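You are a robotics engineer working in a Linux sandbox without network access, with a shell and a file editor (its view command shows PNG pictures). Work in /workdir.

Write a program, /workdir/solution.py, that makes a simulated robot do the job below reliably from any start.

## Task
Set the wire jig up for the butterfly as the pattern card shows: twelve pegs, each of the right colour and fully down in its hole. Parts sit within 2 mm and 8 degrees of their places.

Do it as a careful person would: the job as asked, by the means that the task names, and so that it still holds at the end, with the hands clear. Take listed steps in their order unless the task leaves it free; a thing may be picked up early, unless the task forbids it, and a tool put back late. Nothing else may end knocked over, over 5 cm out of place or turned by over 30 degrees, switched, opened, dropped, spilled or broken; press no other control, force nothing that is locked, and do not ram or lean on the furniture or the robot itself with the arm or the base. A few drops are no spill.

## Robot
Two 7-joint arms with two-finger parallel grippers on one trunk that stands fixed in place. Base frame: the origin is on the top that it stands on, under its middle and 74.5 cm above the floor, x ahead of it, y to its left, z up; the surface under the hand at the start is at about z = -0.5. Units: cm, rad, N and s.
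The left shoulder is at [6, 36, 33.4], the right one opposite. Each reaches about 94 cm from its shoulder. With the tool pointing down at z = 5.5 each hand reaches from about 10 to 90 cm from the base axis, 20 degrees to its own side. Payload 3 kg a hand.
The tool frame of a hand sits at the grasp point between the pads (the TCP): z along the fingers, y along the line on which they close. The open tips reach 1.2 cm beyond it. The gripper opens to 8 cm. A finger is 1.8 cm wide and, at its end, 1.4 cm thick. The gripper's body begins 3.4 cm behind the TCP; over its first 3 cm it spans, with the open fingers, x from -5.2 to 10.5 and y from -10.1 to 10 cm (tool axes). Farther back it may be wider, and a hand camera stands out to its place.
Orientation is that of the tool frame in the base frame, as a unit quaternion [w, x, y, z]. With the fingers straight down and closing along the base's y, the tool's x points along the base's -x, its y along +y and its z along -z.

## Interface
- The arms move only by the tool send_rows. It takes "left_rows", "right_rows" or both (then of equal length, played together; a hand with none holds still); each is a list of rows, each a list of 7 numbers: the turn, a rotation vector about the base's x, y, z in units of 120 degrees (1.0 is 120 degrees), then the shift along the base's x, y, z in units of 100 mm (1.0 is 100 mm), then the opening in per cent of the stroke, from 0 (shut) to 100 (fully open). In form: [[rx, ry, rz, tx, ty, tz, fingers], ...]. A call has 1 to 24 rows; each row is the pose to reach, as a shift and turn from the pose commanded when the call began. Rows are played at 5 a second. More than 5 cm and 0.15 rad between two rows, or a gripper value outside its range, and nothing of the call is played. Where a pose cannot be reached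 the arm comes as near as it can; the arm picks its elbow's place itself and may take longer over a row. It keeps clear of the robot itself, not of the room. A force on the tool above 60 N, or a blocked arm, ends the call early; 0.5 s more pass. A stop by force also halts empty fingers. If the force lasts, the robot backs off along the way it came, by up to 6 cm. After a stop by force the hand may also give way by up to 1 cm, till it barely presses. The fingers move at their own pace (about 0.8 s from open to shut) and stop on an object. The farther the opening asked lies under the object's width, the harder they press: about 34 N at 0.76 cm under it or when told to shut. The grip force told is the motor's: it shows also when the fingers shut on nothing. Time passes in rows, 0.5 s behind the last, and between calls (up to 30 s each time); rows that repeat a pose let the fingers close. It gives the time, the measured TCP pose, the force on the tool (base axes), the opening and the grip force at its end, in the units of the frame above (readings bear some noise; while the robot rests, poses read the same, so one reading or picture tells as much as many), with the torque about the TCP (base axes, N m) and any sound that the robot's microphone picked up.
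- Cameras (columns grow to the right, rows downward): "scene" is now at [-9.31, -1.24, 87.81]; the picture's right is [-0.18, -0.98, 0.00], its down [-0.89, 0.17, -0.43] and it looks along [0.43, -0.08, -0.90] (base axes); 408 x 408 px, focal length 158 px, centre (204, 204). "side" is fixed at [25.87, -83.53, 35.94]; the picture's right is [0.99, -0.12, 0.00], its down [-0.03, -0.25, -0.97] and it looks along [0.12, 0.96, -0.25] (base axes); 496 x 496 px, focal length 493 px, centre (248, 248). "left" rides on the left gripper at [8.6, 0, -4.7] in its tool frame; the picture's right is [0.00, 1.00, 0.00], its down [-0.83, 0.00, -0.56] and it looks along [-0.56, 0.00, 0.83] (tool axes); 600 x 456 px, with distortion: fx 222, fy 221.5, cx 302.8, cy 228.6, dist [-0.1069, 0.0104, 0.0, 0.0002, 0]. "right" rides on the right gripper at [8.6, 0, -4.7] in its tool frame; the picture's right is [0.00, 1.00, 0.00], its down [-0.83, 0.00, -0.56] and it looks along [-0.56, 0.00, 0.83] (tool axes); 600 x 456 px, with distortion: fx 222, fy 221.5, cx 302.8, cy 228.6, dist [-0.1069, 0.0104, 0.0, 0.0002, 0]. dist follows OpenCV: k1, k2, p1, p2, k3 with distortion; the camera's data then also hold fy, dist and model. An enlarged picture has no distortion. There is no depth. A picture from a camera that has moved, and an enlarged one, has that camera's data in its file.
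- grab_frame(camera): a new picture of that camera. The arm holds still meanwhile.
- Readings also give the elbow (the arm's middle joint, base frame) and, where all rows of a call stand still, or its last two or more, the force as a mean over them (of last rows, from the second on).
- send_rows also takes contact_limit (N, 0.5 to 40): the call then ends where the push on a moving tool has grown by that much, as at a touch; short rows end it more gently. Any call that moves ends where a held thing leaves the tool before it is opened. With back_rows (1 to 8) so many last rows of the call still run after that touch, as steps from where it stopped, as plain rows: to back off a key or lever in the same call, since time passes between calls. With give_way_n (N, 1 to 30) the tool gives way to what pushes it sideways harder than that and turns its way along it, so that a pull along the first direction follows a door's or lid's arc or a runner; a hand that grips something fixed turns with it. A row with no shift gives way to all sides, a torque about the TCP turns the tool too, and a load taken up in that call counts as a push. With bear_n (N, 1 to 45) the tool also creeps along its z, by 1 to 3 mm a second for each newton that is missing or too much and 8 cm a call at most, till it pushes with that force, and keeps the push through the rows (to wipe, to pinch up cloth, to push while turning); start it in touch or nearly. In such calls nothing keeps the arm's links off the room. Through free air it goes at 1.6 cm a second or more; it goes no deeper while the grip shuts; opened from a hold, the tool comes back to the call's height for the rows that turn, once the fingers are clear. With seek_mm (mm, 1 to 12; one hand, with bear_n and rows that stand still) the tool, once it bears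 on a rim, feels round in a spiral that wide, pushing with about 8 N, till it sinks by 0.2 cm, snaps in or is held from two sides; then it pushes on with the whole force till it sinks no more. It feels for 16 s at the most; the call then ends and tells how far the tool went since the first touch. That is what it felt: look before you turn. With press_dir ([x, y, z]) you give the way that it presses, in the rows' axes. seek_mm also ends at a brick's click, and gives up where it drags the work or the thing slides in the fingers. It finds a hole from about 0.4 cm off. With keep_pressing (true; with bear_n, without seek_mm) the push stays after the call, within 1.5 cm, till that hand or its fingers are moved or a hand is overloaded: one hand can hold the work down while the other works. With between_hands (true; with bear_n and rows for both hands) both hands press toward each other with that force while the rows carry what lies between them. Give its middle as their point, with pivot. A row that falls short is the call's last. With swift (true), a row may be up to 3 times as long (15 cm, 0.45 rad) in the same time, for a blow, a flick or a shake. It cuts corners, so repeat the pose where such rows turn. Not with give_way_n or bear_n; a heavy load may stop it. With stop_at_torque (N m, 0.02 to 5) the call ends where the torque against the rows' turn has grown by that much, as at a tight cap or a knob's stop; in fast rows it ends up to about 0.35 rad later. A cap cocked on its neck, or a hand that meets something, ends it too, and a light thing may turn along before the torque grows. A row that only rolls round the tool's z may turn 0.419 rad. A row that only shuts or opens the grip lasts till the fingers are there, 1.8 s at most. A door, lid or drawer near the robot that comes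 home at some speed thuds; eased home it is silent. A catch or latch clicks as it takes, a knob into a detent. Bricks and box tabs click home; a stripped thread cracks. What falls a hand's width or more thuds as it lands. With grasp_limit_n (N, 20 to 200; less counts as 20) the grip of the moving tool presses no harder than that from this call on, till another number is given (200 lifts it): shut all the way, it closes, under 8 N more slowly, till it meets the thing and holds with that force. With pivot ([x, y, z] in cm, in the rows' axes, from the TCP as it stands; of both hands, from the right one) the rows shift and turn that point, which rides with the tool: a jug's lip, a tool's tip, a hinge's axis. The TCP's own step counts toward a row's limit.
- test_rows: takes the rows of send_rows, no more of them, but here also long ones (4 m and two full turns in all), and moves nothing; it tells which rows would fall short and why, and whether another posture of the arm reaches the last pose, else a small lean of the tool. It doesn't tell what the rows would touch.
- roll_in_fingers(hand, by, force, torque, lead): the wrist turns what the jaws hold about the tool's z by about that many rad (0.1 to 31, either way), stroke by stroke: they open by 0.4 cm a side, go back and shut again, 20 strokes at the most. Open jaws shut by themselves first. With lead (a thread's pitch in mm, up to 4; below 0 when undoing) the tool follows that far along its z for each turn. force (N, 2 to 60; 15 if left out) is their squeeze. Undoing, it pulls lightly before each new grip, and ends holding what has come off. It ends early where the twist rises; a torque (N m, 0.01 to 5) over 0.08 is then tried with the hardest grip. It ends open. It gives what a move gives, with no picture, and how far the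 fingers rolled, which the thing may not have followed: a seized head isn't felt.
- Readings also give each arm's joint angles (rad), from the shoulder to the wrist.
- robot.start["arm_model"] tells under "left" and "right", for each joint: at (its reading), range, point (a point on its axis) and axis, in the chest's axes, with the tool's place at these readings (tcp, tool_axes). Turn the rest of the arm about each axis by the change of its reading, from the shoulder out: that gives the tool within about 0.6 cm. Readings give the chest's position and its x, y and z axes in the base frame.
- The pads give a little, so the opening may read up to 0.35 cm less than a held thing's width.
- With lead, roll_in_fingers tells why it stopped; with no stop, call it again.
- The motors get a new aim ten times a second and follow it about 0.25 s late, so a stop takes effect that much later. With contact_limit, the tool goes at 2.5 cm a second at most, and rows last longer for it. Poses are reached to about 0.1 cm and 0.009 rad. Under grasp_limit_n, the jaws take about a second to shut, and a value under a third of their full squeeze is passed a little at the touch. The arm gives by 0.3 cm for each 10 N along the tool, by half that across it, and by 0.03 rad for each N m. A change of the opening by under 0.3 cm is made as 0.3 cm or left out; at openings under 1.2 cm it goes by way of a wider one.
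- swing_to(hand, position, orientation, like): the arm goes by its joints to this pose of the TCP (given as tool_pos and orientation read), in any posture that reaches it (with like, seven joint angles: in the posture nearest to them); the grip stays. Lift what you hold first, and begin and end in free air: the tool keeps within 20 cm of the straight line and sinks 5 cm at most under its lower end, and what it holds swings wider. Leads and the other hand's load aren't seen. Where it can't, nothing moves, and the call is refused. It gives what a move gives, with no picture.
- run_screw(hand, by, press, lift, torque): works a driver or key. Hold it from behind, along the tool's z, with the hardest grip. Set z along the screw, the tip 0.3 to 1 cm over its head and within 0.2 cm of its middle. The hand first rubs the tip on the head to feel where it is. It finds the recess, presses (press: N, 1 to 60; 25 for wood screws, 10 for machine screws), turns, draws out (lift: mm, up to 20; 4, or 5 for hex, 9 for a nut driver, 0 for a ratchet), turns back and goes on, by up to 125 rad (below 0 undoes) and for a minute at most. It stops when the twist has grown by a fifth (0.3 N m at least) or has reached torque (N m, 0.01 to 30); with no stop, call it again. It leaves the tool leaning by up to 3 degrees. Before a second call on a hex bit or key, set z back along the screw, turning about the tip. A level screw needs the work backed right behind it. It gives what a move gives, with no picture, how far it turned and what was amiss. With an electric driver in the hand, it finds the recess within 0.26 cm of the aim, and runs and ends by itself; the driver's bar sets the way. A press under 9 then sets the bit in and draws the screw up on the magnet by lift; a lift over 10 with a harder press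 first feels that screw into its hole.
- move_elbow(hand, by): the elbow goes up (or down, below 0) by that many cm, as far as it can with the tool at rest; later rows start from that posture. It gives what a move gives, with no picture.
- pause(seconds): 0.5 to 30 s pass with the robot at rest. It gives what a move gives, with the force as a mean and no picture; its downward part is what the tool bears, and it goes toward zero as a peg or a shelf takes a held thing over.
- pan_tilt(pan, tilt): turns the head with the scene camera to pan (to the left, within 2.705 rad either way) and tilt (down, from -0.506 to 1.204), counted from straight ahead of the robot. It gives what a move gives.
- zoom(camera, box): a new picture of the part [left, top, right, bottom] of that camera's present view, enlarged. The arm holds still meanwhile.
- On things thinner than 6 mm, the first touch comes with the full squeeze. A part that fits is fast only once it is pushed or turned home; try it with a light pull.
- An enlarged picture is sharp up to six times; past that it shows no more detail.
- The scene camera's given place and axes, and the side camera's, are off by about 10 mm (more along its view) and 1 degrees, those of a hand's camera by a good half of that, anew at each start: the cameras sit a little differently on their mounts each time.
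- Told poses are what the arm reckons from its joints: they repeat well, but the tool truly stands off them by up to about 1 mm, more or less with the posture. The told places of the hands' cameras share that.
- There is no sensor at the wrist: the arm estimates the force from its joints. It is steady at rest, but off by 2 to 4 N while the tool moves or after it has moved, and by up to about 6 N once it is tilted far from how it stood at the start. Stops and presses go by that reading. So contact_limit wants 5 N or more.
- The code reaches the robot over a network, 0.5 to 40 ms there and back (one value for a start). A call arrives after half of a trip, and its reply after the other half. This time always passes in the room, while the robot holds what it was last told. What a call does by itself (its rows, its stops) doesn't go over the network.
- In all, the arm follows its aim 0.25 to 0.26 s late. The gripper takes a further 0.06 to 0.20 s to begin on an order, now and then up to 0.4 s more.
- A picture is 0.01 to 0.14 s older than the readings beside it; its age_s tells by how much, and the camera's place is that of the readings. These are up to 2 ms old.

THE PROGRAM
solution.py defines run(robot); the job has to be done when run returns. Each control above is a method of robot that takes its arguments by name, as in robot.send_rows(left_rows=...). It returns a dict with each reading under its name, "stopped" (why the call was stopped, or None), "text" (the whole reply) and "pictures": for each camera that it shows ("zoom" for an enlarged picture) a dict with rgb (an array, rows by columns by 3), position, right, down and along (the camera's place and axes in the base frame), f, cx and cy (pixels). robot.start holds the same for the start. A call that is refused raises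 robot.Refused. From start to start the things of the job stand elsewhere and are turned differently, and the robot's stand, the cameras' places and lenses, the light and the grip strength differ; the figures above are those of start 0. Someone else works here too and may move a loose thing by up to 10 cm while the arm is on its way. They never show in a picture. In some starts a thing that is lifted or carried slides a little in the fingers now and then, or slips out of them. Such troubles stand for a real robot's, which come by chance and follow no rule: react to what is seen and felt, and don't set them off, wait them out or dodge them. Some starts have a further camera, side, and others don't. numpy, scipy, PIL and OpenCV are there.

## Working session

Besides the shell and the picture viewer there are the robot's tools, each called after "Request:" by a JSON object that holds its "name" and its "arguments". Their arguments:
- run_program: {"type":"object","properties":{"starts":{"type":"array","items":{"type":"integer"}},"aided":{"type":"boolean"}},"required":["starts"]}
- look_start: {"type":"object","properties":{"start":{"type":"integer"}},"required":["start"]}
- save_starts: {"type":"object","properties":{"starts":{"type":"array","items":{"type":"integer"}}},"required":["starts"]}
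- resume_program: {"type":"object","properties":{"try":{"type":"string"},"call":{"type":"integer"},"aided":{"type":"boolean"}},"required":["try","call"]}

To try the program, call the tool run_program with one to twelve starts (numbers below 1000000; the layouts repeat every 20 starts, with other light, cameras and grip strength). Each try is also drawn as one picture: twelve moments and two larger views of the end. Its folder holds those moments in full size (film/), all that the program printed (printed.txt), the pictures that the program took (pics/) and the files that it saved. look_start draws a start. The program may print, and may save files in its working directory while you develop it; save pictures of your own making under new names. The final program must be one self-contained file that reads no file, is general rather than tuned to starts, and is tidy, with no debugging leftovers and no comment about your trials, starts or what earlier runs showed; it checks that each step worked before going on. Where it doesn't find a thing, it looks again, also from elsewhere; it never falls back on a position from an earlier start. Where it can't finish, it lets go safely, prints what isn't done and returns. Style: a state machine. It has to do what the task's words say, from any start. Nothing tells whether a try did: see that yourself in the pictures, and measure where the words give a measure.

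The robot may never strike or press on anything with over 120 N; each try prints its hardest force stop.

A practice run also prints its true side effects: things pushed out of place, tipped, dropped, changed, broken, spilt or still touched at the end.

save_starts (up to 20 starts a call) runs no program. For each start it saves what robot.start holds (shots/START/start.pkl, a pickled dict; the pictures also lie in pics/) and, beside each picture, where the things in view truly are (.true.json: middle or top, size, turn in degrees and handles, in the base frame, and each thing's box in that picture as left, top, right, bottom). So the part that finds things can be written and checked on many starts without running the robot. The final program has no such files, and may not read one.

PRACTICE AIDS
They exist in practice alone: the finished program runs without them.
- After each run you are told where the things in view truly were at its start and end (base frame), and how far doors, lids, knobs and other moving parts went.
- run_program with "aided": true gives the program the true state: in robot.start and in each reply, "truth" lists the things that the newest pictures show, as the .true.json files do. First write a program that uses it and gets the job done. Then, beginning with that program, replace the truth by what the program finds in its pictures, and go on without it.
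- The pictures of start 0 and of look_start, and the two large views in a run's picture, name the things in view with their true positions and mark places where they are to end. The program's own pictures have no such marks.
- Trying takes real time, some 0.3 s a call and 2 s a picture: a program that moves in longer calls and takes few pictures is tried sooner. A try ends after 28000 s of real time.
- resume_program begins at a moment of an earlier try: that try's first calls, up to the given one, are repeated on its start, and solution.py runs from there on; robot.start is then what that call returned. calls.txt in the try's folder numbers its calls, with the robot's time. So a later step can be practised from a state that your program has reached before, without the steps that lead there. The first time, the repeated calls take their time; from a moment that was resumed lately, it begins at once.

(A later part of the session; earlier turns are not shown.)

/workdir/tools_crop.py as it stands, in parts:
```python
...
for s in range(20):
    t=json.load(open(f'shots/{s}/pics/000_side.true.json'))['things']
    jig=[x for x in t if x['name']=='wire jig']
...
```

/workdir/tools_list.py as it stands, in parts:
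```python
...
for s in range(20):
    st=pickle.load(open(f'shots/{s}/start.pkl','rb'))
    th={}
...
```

```bash
cd /workdir; cat > dev/t_cal.py <<'E'
import pickle,sys,numpy as np,cv2
from scipy.spatial import cKDTree
from scipy.spatial.transform import Rotation as Rot
from scipy.optimize import least_squares
from scipy import ndimage
np.set_printoptions(suppress=True,precision=3,linewidth=200)
def q2m(q): return Rot.from_quat([q[1],q[2],q[3],q[0]]).as_matrix()
class View:
    def __init__(s,p):
        s.rgb=p['rgb']; s.K=np.array([[p['f'],0,p['cx']],[0,p.get('fy',p['f']),p['cy']],[0,0,1]]); s.dist=np.array(p.get('dist',np.zeros(5)),float)
        U,_,Vt=np.linalg.svd(np.column_stack([p['right'],p['down'],p['along']])); s.R=U@Vt; s.p=np.array(p['position'])
    def norm(s,px): return cv2.undistortPointsIter(np.array(px,float).reshape(-1,1,2)+OFF,s.K,s.dist,None,None,(3,30,1e-9)).reshape(-1,2)
    def plane(s,n,z):
        d=np.c_[n,np.ones(len(n))]@s.R.T; return s.p+d*((z-s.p[2])/d[:,2])[:,None]
OFF=0.5
def spots(v):
    g=cv2.GaussianBlur(v.rgb.astype(np.float32).mean(2),(0,0),0.6)
    bg=cv2.medianBlur(g.astype(np.uint8),41).astype(np.float32)+1
    d=1-g/bg
    lab,n=ndimage.label(d>0.35)
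    w=np.clip(d-0.35,0,0.3)
    c=np.array(ndimage.center_of_mass(w,lab,range(1,n+1)))[:,::-1]
    return c
G=np.array([[2.*(i-4),2.*(j-3),0] for j in range(7) for i in range(9)])
for run in sys.argv[1:]:
  L=pickle.load(open(run+'/log.pkl','rb'))
  for h in('left','right'):
    V=[];last=None
    for tag,rep,cmd in L:
        if 'left_tool_pos' in rep: last=rep
        if tag=='touch' and rep[h+'_tool_pos'][2]<10: touch=rep[h+'_tool_pos'][2]
        if tag=='cal '+h:
            v=View(rep['pictures'][h]); v.tp=np.array(last[h+'_tool_pos']); v.tR=q2m(last[h+'_orientation']); v.cmd=cmd[h]; V.append(v)
            j=[t for t in rep['truth'] if t['name']=='wire jig'][0]
    x=np.r_[np.zeros(6),j['centre'][:2],j['foot_top_z'][1],np.radians(j['yaw']),1]
    def grid(x): return G*x[10]@Rot.from_rotvec([0,0,x[9]]).as_matrix().T+x[6:9]
    def proj(v,x):
        R=v.R@Rot.from_rotvec(x[:3]).as_matrix(); p=v.p+v.R@x[3:6]
        c=(grid(x)-p)@R; return c[:,:2]/c[:,2:],c[:,2],(p-grid(x))[:,2]/np.linalg.norm(p-grid(x),axis=1)
    for v in V: v.n=v.norm(spots(v)); v.tree=cKDTree(v.n)
    best=None
    for a in np.arange(-1.2,1.3,.3):
      for b in np.arange(-1.2,1.3,.3):
        for c in np.arange(-1.2,1.3,.4):
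            x[3:6]=a,b,c; sc=0
            for v in V[:6]:
                n,z,el=proj(v,x); sc+=(v.tree.query(n)[0]*z<0.25).sum()
            if best is None or sc>best[0]: best=(sc,x.copy())
    x=best[1]
    for tol in(0.4,0.25,0.15):
        for v in V:
            n,z,el=proj(v,x); d,i=v.tree.query(n); v.ok=(d*z<tol)&(el>0.55)&(z>2); v.m=v.n[i]
        def res(x):
            o=[]
            for v in V:
                n,z,_=proj(v,x); o.append(((n-v.m)*z[:,None])[v.ok].ravel())
            return np.concatenate(o)
        x=least_squares(res,x,loss='soft_l1',f_scale=0.03).x
    print(run,h,'rot deg',np.degrees(x[:3]),'t',x[3:6],'jig',x[6:9],np.degrees(x[9]).round(2),'scale',x[10].round(4),'rms',res(x).std().round(4),'touch',touch,j['foot_top_z'])
    for v in V:
        def r2(y):
            xx=x.copy(); xx[6:10]+=y; n,z,_=proj(v,xx); return ((n-v.m)*z[:,None])[v.ok].ravel()
        s=least_squares(r2,np.zeros(4),loss='soft_l1',f_scale=0.02)
        print('   n',v.ok.sum(),'d',s.x[:3],np.degrees(s.x[3]).round(2),'rms',s.fun.std().round(3),'mount',v.tR.T@(v.p-v.tp),'tool-cmd',v.tp-v.cmd[0], 'cam frame',v.R.T@(v.tp-v.p))
E
python3 dev/t_cal.py runs/005_start8 runs/005_start9
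```

```text
runs/005_start8 left rot deg [ 0.225 -0.106  0.288] t [ 0.424  0.721 -1.385] jig [27.016 -1.227  2.   ] -103.0 scale 1.0003 rms 0.0165 touch 3.31 [0.3, 2.1]
   n 63 d [0.007 0.007 0.011] -0.04 rms 0.015 mount [ 8.6   -0.064 -4.727] tool-cmd [ 0.   -0.01  0.  ] cam frame [0.068 4.45  8.747]
   n 63 d [ 0.008 -0.011  0.027] 0.0 rms 0.011 mount [ 8.6   -0.083 -4.747] tool-cmd [ 0.    0.02 -0.01] cam frame [0.074 4.434 8.766]
   n 63 d [ 0.01   0.001 -0.038] 0.0 rms 0.013 mount [ 8.615 -0.06  -4.723] tool-cmd [ 0.01  0.   -0.01] cam frame [0.05  4.467 8.751]
   n 63 d [-0.004 -0.002 -0.017] 0.04 rms 0.012 mount [ 8.622 -0.051 -4.738] tool-cmd [ 0.02  0.   -0.04] cam frame [0.051 4.468 8.765]
   n 63 d [-0.03   0.001  0.007] -0.04 rms 0.013 mount [ 8.616 -0.064 -4.712] tool-cmd [ 0.03 -0.05 -0.02] cam frame [0.066 4.464 8.747]
   n 63 d [-0.003  0.004  0.045] -0.02 rms 0.012 mount [ 8.593 -0.059 -4.744] tool-cmd [ 0.   -0.02 -0.04] cam frame [0.056 4.42  8.764]
   n 63 d [-0.009  0.014 -0.017] 0.05 rms 0.01 mount [ 8.63  -0.026 -4.721] tool-cmd [-0.04 -0.04  0.02] cam frame [0.038 4.467 8.764]
   n 63 d [ 0.005  0.015 -0.005] -0.06 rms 0.013 mount [ 8.601 -0.027 -4.724] tool-cmd [ 0.   -0.04 -0.01] cam frame [0.033 4.455 8.744]
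   n 63 d [-0.    -0.026 -0.017] -0.01 rms 0.012 mount [ 8.622 -0.041 -4.725] tool-cmd [ 0.02 -0.07 -0.05] cam frame [0.054 4.465 8.759]
   n 63 d [-0.01   0.015  0.008] 0.03 rms 0.011 mount [ 8.629 -0.039 -4.723] tool-cmd [ 0.01 -0.01  0.01] cam frame [0.042 4.467 8.764]
   n 63 d [0.016 0.016 0.019] 0.01 rms 0.011 mount [ 8.6   -0.028 -4.73 ] tool-cmd [-0.06 -0.03 -0.02] cam frame [0.028 4.439 8.754]
   n 62 d [-0.006  0.004  0.012] 0.01 rms 0.014 mount [ 8.621 -0.022 -4.747] tool-cmd [ 0.04 -0.03 -0.08] cam frame [0.027 4.461 8.772]
   n 63 d [ 0.    -0.003 -0.002] 0.0 rms 0.01 mount [ 8.63  -0.059 -4.73 ] tool-cmd [ 0.02  0.01 -0.03] cam frame [0.054 4.462 8.772]
   n 63 d [ 0.002 -0.004 -0.007] -0.0 rms 0.009 mount [ 8.63  -0.059 -4.73 ] tool-cmd [-0.04 -0.02 -0.04] cam frame [0.048 4.463 8.771]
   n 63 d [-0.006 -0.002  0.004] -0.0 rms 0.01 mount [ 8.63  -0.069 -4.74 ] tool-cmd [-0.   -0.02 -0.05] cam frame [0.06  4.458 8.779]
   n 63 d [-0.007 -0.001 -0.   ] 0.01 rms 0.01 mount [ 8.63  -0.059 -4.73 ] tool-cmd [-0.   -0.08 -0.04] cam frame [0.05  4.462 8.771]
   n 63 d [-0.006 -0.001 -0.001] 0.01 rms 0.01 mount [ 8.63  -0.059 -4.73 ] tool-cmd [-0.   -0.08 -0.04] cam frame [0.05  4.462 8.771]
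   n 62 d [0.003 0.005 0.007] -0.01 rms 0.01 mount [ 8.62  -0.069 -4.73 ] tool-cmd [-0.04  0.01 -0.01] cam frame [0.061 4.455 8.766]
   n 59 d [ 0.021 -0.004 -0.016] 0.01 rms 0.011 mount [ 8.61  -0.059 -4.7  ] tool-cmd [ 0.03 -0.01 -0.03] cam frame [0.054 4.462 8.736]
runs/005_start8 right rot deg [0.08  0.071 0.322] t [0.125 0.188 0.648] jig [27.03  -1.282  1.972] -103.04 scale 1.0002 rms 0.0168 touch 3.26 [0.3, 2.1]
   n 63 d [-0.025 -0.009 -0.035] 0.0 rms 0.013 mount [ 8.649 -0.15  -4.685] tool-cmd [-0.03  0.06 -0.02] cam frame [0.159 4.498 8.748]
   n 63 d [-0.012 -0.004  0.028] 0.01 rms 0.01 mount [ 8.64  -0.15  -4.763] tool-cmd [-0.01  0.07 -0.03] cam frame [0.159 4.452 8.804]
   n 63 d [-0.     0.    -0.023] 0.03 rms 0.012 mount [ 8.631 -0.155 -4.749] tool-cmd [ 0.03  0.08 -0.08] cam frame [0.155 4.478 8.774]
   n 63 d [ 0.007  0.008 -0.006] 0.0 rms 0.011 mount [ 8.629 -0.161 -4.753] tool-cmd [0.02 0.08 0.01] cam frame [0.157 4.461 8.784]
   n 63 d [-0.015  0.006  0.018] -0.01 rms 0.011 mount [ 8.636 -0.144 -4.747] tool-cmd [0.01 0.05 0.  ] cam frame [0.153 4.462 8.786]
   n 63 d [-0.002  0.005  0.033] 0.04 rms 0.013 mount [ 8.627 -0.159 -4.761] tool-cmd [ 0.    0.04 -0.01] cam frame [0.155 4.445 8.794]
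   n 63 d [-0.009  0.007  0.004] 0.01 rms 0.01 mount [ 8.611 -0.121 -4.76 ] tool-cmd [-0.05  0.11  0.02] cam frame [0.136 4.444 8.777]
   n 63 d [0.027 0.006 0.002] 0.01 rms 0.01 mount [ 8.619 -0.173 -4.694] tool-cmd [0.01 0.07 0.02] cam frame [0.169 4.467 8.738]
   n 63 d [0.005 0.042 0.018] -0.0 rms 0.012 mount [ 8.612 -0.132 -4.758] tool-cmd [-0.03  0.05 -0.02] cam frame [0.142 4.439 8.78 ]
   n 63 d [ 0.009 -0.012 -0.003] 0.03 rms 0.011 mount [ 8.622 -0.159 -4.73 ] tool-cmd [ 0.    0.06 -0.01] cam frame [0.156 4.465 8.762]
   n 62 d [-0.004  0.008  0.011] 0.01 rms 0.01 mount [ 8.649 -0.136 -4.755] tool-cmd [-0.01 -0.02 -0.02] cam frame [0.129 4.458 8.806]
   n 61 d [ 0.001 -0.009  0.014] -0.01 rms 0.009 mount [ 8.62  -0.14  -4.763] tool-cmd [-0.03  0.03 -0.02] cam frame [0.15  4.444 8.788]
   n 63 d [0.006 0.007 0.003] -0.0 rms 0.01 mount [ 8.619 -0.136 -4.755] tool-cmd [-0.05  0.03 -0.02] cam frame [0.131 4.432 8.789]
   n 63 d [ 0.004 -0.012 -0.016] -0.01 rms 0.01 mount [ 8.619 -0.156 -4.732] tool-cmd [0.01 0.   0.  ] cam frame [0.147 4.463 8.762]
   n 63 d [ 0.005 -0.012 -0.015] -0.01 rms 0.009 mount [ 8.619 -0.156 -4.732] tool-cmd [-0.04  0.    0.  ] cam frame [0.147 4.463 8.762]
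   n 63 d [-0.01   0.002 -0.011] -0.01 rms 0.009 mount [ 8.609 -0.146 -4.762] tool-cmd [-0.05  0.05 -0.03] cam frame [0.136 4.435 8.782]
   n 63 d [-0.015  0.003 -0.012] -0.0 rms 0.009 mount [ 8.619 -0.146 -4.762] tool-cmd [-0.05  0.05 -0.03] cam frame [0.136 4.444 8.788]
   n 63 d [-0.002  0.001  0.011] -0.0 rms 0.009 mount [ 8.629 -0.166 -4.752] tool-cmd [-0.02  0.02  0.  ] cam frame [0.161 4.461 8.784]
   n 51 d [ 0.015 -0.007 -0.006] -0.02 rms 0.011 mount [ 8.619 -0.156 -4.732] tool-cmd [-0.02  0.02 -0.05] cam frame [0.15  4.461 8.763]
runs/005_start9 left rot deg [-0.337  0.076 -0.235] t [ 0.651 -0.379  1.336] jig [33.922 -6.502  2.031] -92.19 scale 1.0003 rms 0.0185 touch 3.36 [0.3, 2.1]
   n 63 d [-0.031  0.003 -0.006] 0.02 rms 0.019 mount [ 8.64  -0.031 -4.74 ] tool-cmd [0.02 0.06 0.04] cam frame [0.036 4.475 8.78 ]
   n 63 d [-0.011 -0.019  0.016] 0.03 rms 0.013 mount [ 8.63 -0.05 -4.77] tool-cmd [-0.01  0.05  0.  ] cam frame [0.058 4.444 8.802]
   n 63 d [ 0.001  0.001 -0.023] -0.03 rms 0.013 mount [ 8.619 -0.018 -4.742] tool-cmd [0.07 0.05 0.02] cam frame [0.03  4.457 8.769]
   n 63 d [ 0.01  -0.007  0.018] 0.02 rms 0.013 mount [ 8.628 -0.049 -4.758] tool-cmd [ 0.05  0.05 -0.01] cam frame [0.044 4.445 8.793]
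   n 63 d [0.008 0.002 0.008] -0.02 rms 0.013 mount [ 8.64  -0.037 -4.752] tool-cmd [ 0.08  0.07 -0.02] cam frame [0.034 4.469 8.789]
   n 63 d [-0.007 -0.008 -0.006] 0.01 rms 0.014 mount [ 8.634 -0.055 -4.759] tool-cmd [ 0.05  0.05 -0.01] cam frame [0.055 4.472 8.787]
   n 63 d [0.001 0.003 0.025] 0.04 rms 0.013 mount [ 8.631 -0.035 -4.749] tool-cmd [ 0.07  0.06 -0.03] cam frame [0.023 4.456 8.786]
   n 63 d [ 0.005 -0.002  0.016] -0.02 rms 0.013 mount [ 8.592 -0.036 -4.784] tool-cmd [ 0.02 -0.01  0.  ] cam frame [0.036 4.418 8.786]
   n 63 d [ 0.003  0.014 -0.012] 0.06 rms 0.012 mount [ 8.624 -0.038 -4.75 ] tool-cmd [-0.04  0.02 -0.03] cam frame [0.02  4.455 8.78 ]
   n 63 d [-0.022 -0.01   0.016] -0.01 rms 0.011 mount [ 8.646 -0.056 -4.756] tool-cmd [ 0.02 -0.03 -0.03] cam frame [0.053 4.46  8.803]
   n 57 d [-0.011  0.029  0.01 ] 0.02 rms 0.013 mount [ 8.64  -0.014 -4.75 ] tool-cmd [ 0.01 -0.01  0.03] cam frame [0.011 4.465 8.791]
   n 60 d [0.015 0.013 0.019] -0.01 rms 0.011 mount [ 8.63  -0.044 -4.75 ] tool-cmd [ 0.03 -0.01  0.01] cam frame [0.038 4.453 8.787]
   n 63 d [ 0.004 -0.002 -0.026] -0.01 rms 0.01 mount [ 8.63  -0.063 -4.72 ] tool-cmd [-0.03 -0.02  0.04] cam frame [0.062 4.467 8.763]
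   n 63 d [-0.     0.017 -0.014] 0.01 rms 0.012 mount [ 8.62  -0.044 -4.72 ] tool-cmd [ 0.01 -0.04  0.04] cam frame [0.043 4.462 8.756]
   n 63 d [ 0.002  0.019 -0.006] 0.01 rms 0.012 mount [ 8.62  -0.044 -4.73 ] tool-cmd [-0.04 -0.04  0.04] cam frame [0.044 4.456 8.765]
   n 63 d [-0.012 -0.015  0.004] -0.01 rms 0.011 mount [ 8.62  -0.063 -4.75 ] tool-cmd [-0.05 -0.01  0.03] cam frame [0.057 4.442 8.782]
   n 63 d [-0.01  -0.013  0.006] -0.02 rms 0.011 mount [ 8.62  -0.044 -4.75 ] tool-cmd [-0.05 -0.02  0.03] cam frame [0.047 4.442 8.782]
   n 60 d [ 0.012 -0.016 -0.006] -0.02 rms 0.011 mount [ 8.6   -0.067 -4.76 ] tool-cmd [-0.03  0.03  0.02] cam frame [0.067 4.431 8.774]
   n 46 d [ 0.011  0.008 -0.01 ] -0.02 rms 0.011 mount [ 8.61  -0.037 -4.75 ] tool-cmd [ 0.   -0.01  0.04] cam frame [0.036 4.445 8.771]
runs/005_start9 right rot deg [0.11  0.033 0.404] t [ 0.114  0.236 -0.027] jig [33.905 -6.457  2.069] -92.18 scale 1.0001 rms 0.0188 touch 3.35 [0.3, 2.1]
   n 63 d [-0.014  0.     0.026] 0.04 rms 0.016 mount [ 8.631 -0.147 -4.779] tool-cmd [ 0.01  0.   -0.02] cam frame [0.147 4.448 8.807]
   n 63 d [ 0.004 -0.012 -0.007] 0.02 rms 0.014 mount [ 8.631 -0.157 -4.719] tool-cmd [ 0.1  -0.03  0.07] cam frame [0.163 4.473 8.761]
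   n 63 d [-0.009 -0.01  -0.008] 0.01 rms 0.016 mount [ 8.643 -0.129 -4.72 ] tool-cmd [ 0.05 -0.02  0.03] cam frame [0.136 4.479 8.77 ]
   n 63 d [-0.016 -0.004  0.032] -0.01 rms 0.014 mount [ 8.657 -0.149 -4.757] tool-cmd [0.02 0.03 0.03] cam frame [0.151 4.478 8.804]
   n 63 d [-0.005  0.009  0.006] 0.02 rms 0.014 mount [ 8.62  -0.151 -4.731] tool-cmd [0.08 0.   0.02] cam frame [0.141 4.456 8.766]
   n 63 d [-0.021  0.005  0.02 ] 0.03 rms 0.012 mount [ 8.639 -0.136 -4.729] tool-cmd [-0.01 -0.03  0.03] cam frame [0.143 4.479 8.771]
   n 63 d [-0.03   0.023  0.02 ] 0.01 rms 0.015 mount [ 8.627 -0.136 -4.716] tool-cmd [0.03 0.02 0.05] cam frame [0.136 4.465 8.759]
   n 63 d [-0.033  0.002  0.017] -0.0 rms 0.013 mount [ 8.668 -0.159 -4.734] tool-cmd [ 0.09 -0.04  0.05] cam frame [0.157 4.489 8.797]
   n 63 d [ 0.019  0.003 -0.007] 0.09 rms 0.013 mount [ 8.583 -0.172 -4.736] tool-cmd [0.06 0.01 0.02] cam frame [0.162 4.417 8.751]
   n 63 d [-0.011  0.006  0.014] -0.01 rms 0.014 mount [ 8.627 -0.144 -4.733] tool-cmd [ 0.03 -0.02  0.01] cam frame [0.143 4.456 8.773]
   n 62 d [-0.022 -0.     0.02 ] -0.01 rms 0.015 mount [ 8.65  -0.165 -4.745] tool-cmd [ 0.06 -0.01  0.03] cam frame [0.167 4.475 8.793]
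   n 62 d [0.008 0.022 0.016] 0.02 rms 0.012 mount [ 8.63  -0.116 -4.763] tool-cmd [ 0.07 -0.06  0.02] cam frame [0.128 4.454 8.793]
   n 63 d [ 0.008 -0.007 -0.01 ] -0.03 rms 0.012 mount [ 8.65  -0.155 -4.735] tool-cmd [ 0.05 -0.08 -0.04] cam frame [0.158 4.474 8.788]
   n 63 d [ 0.007 -0.007 -0.015] -0.02 rms 0.013 mount [ 8.63  -0.156 -4.746] tool-cmd [ 0.04 -0.02  0.  ] cam frame [0.17  4.446 8.787]
   n 63 d [ 0.012 -0.008 -0.013] -0.02 rms 0.013 mount [ 8.62  -0.156 -4.746] tool-cmd [-0.02 -0.02  0.  ] cam frame [0.171 4.439 8.781]
   n 63 d [ 0.011 -0.008 -0.014] -0.02 rms 0.013 mount [ 8.62  -0.156 -4.746] tool-cmd [-0.02 -0.07  0.  ] cam frame [0.171 4.438 8.782]
   n 63 d [ 0.011 -0.009 -0.012] -0.02 rms 0.014 mount [ 8.62  -0.156 -4.746] tool-cmd [-0.02 -0.07  0.  ] cam frame [0.171 4.438 8.782]
   n 63 d [ 0.014  0.003 -0.009] -0.04 rms 0.013 mount [ 8.64  -0.145 -4.715] tool-cmd [ 0.07 -0.04  0.05] cam frame [0.153 4.474 8.767]
   n 56 d [ 0.024  0.008 -0.02 ] -0.02 rms 0.015 mount [ 8.61  -0.136 -4.736] tool-cmd [0.01 0.02 0.02] cam frame [0.149 4.437 8.767]
```

```bash
cd /workdir; cat > dev/t_geo.py <<'E'
import pickle,sys,numpy as np,cv2
from scipy.spatial.transform import Rotation as Rot
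def q2m(q): return Rot.from_quat([q[1],q[2],q[3],q[0]]).as_matrix()
L=pickle.load(open('runs/005_start8/log.pkl','rb'))
x=np.r_[np.radians([0.225,-0.106,0.288]),0.424,0.721,-1.385]
def proj(p,P):
    R0=np.column_stack([p['right'],p['down'],p['along']]); R=R0@Rot.from_rotvec(x[:3]).as_matrix(); c=p['position']+R0@x[3:]
    K=np.array([[p['f'],0,p['cx']-.5],[0,p.get('fy',p['f']),p['cy']-.5],[0,0,1]])
    return cv2.projectPoints((P.reshape(-1,3)-c)@R,np.zeros(3),np.zeros(3),K,np.array(p.get('dist',np.zeros(5))))[0].reshape(P.shape[:-1]+(2,)).astype(np.float32)
for tag,rep,cmd in L:
    if 'left_tool_pos' in rep: last=rep
    if tag=='card left':
        p=rep['pictures']['left']; tp=np.array(last['left_tool_pos']); tR=q2m(last['left_orientation'])
        y,z=np.meshgrid(np.arange(3,9,0.01),np.arange(-4,2,0.01))
        P=np.stack([y*0+0.9,y,z],-1)@tR.T+tp
        a=cv2.remap(p['rgb'],proj(p,P),None,cv2.INTER_CUBIC); a[::100]=255;a[:,::100]=255
    if tag=='over left':
        p=rep['pictures']['left']
        y,xx=np.meshgrid(np.arange(80,-70,-0.125),np.arange(75,0,-0.125))
        b=cv2.remap(p['rgb'],proj(p,np.stack([xx,y,y*0-0.5],-1)),None,cv2.INTER_CUBIC); b[40::80]=255;b[:,::80]=255
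cv2.imwrite('v/a.png',np.hstack([a[:600],b[:600]])[...,::-1])
E
python3 dev/t_geo.py
```

```text
(no output)
```

View /workdir/v/a.png

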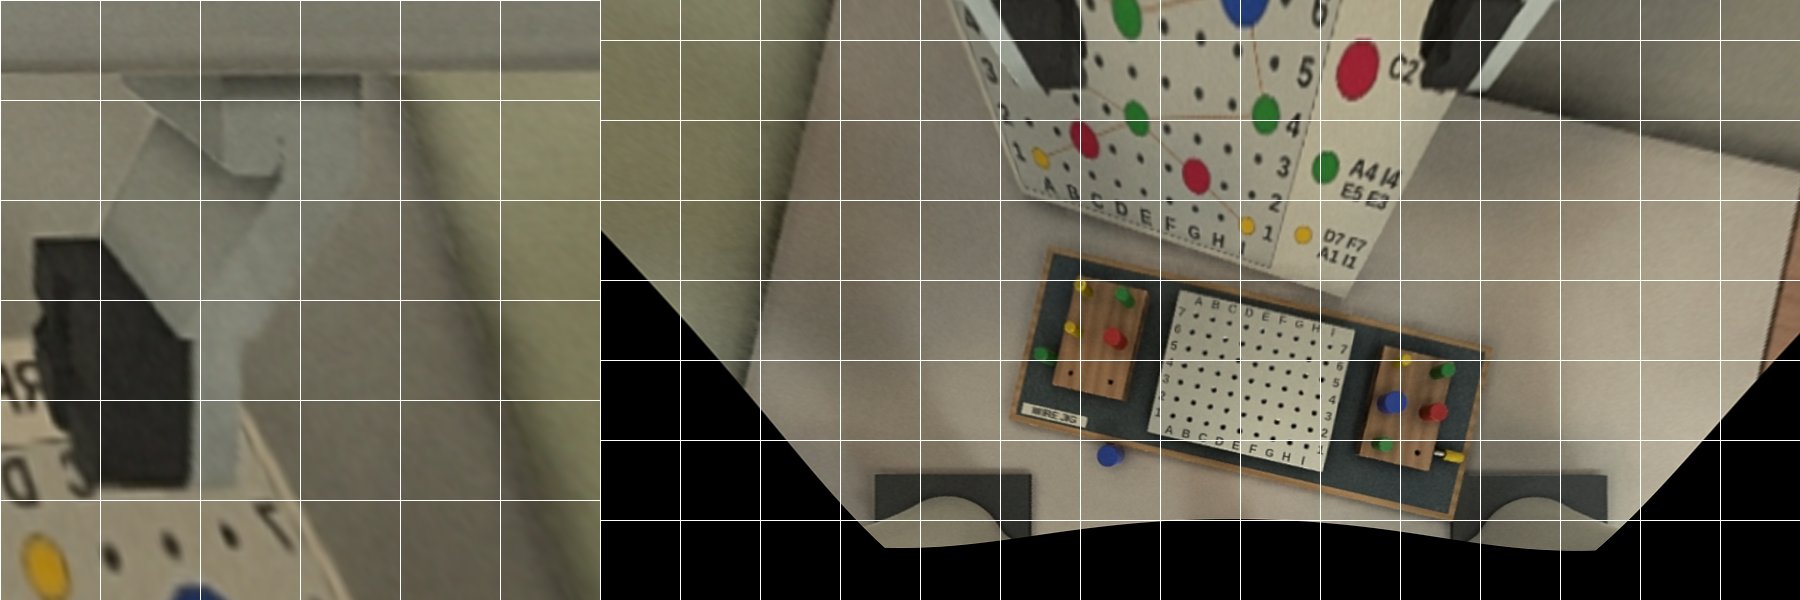

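```bash
cd /workdir; cat > dev/t_col.py <<'E'
import json,pickle,numpy as np,cv2
pts={}
img=np.full((700,1440,3),255,np.uint8)
COL={'blue':(0,0,255),'red':(255,0,0),'green':(0,160,0),'yellow':(220,200,0),'wood':(120,60,0),'mat':(0,0,0),'jig':(150,150,150)}
for s in range(40):
    st=pickle.load(open(f'shots/{s}/start.pkl','rb'))
    if 'side' not in st['pictures']: continue
    rgb=st['pictures']['side']['rgb']
    hsv=cv2.cvtColor(cv2.GaussianBlur(rgb.astype(np.float32)/255,(0,0),0.7),cv2.COLOR_RGB2HSV)
    for x in json.load(open(f'shots/{s}/pics/000_side.true.json'))['things']:
        if 'box' not in x or x['centre'][1]>0 and 'peg' in x['name']: continue
        l,t,r,b=x['box']
        if min(l,t)<0 or max(r,b)>495: continue
        if 'jig peg' in x['name']: k=x['name'].split()[0]; a=hsv[t+(b-t)//8:t+(b-t)*6//10,l+(r-l)//4:r-(r-l)//4]
        elif x['name']=='peg block': k='wood'; a=hsv[t+(b-t)//3:b-(b-t)//5:2,l+(r-l)//4:r-(r-l)//4:3]
        elif x['name']=='wire jig': k='jig'; a=hsv[t+(b-t)//3:b-(b-t)//3:4,l+(r-l)//3:r-(r-l)//3:4]
        else: continue
        for h,sat,v in a.reshape(-1,3): cv2.circle(img,(int((h+40)%360*4),int(699-sat*699)),1,COL[k],-1)
for h in range(0,360,10): img[:,int((h+40)%360*4)]=200; cv2.putText(img,str(h),(int((h+40)%360*4),12),0,0.4,(0,0,0))
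for s in range(1,10): img[int(699-s*69.9)]=200
cv2.imwrite('v/a.png',img[...,::-1])
for s in range(0,40,4):
    st=pickle.load(open(f'shots/{s}/start.pkl','rb'))
    print([(st['pictures'][c]['f'],st['pictures'][c]['cx'],st['pictures'][c]['dist'][0],st['pictures'][c]['rgb'].shape) for c in('left','right')],st['left_width'])
E
python3 dev/t_col.py
```

```text
[(222.0, 302.8, np.float64(-0.1069), (456, 600, 3)), (222.0, 302.8, np.float64(-0.1069), (456, 600, 3))] 8.0
[(222.0, 302.8, np.float64(-0.1069), (456, 600, 3)), (222.0, 302.8, np.float64(-0.1069), (456, 600, 3))] 8.0
[(222.0, 302.8, np.float64(-0.1069), (456, 600, 3)), (222.0, 302.8, np.float64(-0.1069), (456, 600, 3))] 7.99
[(222.0, 302.8, np.float64(-0.1069), (456, 600, 3)), (222.0, 302.8, np.float64(-0.1069), (456, 600, 3))] 7.99
[(222.0, 302.8, np.float64(-0.1069), (456, 600, 3)), (222.0, 302.8, np.float64(-0.1069), (456, 600, 3))] 8.0
[(222.0, 302.8, np.float64(-0.1069), (456, 600, 3)), (222.0, 302.8, np.float64(-0.1069), (456, 600, 3))] 7.99
[(222.0, 302.8, np.float64(-0.1069), (456, 600, 3)), (222.0, 302.8, np.float64(-0.1069), (456, 600, 3))] 8.01
[(222.0, 302.8, np.float64(-0.1069), (456, 600, 3)), (222.0, 302.8, np.float64(-0.1069), (456, 600, 3))] 8.0
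[(222.0, 302.8, np.float64(-0.1069), (456, 600, 3)), (222.0, 302.8, np.float64(-0.1069), (456, 600, 3))] 8.0
[(222.0, 302.8, np.float64(-0.1069), (456, 600, 3)), (222.0, 302.8, np.float64(-0.1069), (456, 600, 3))] 7.99
```

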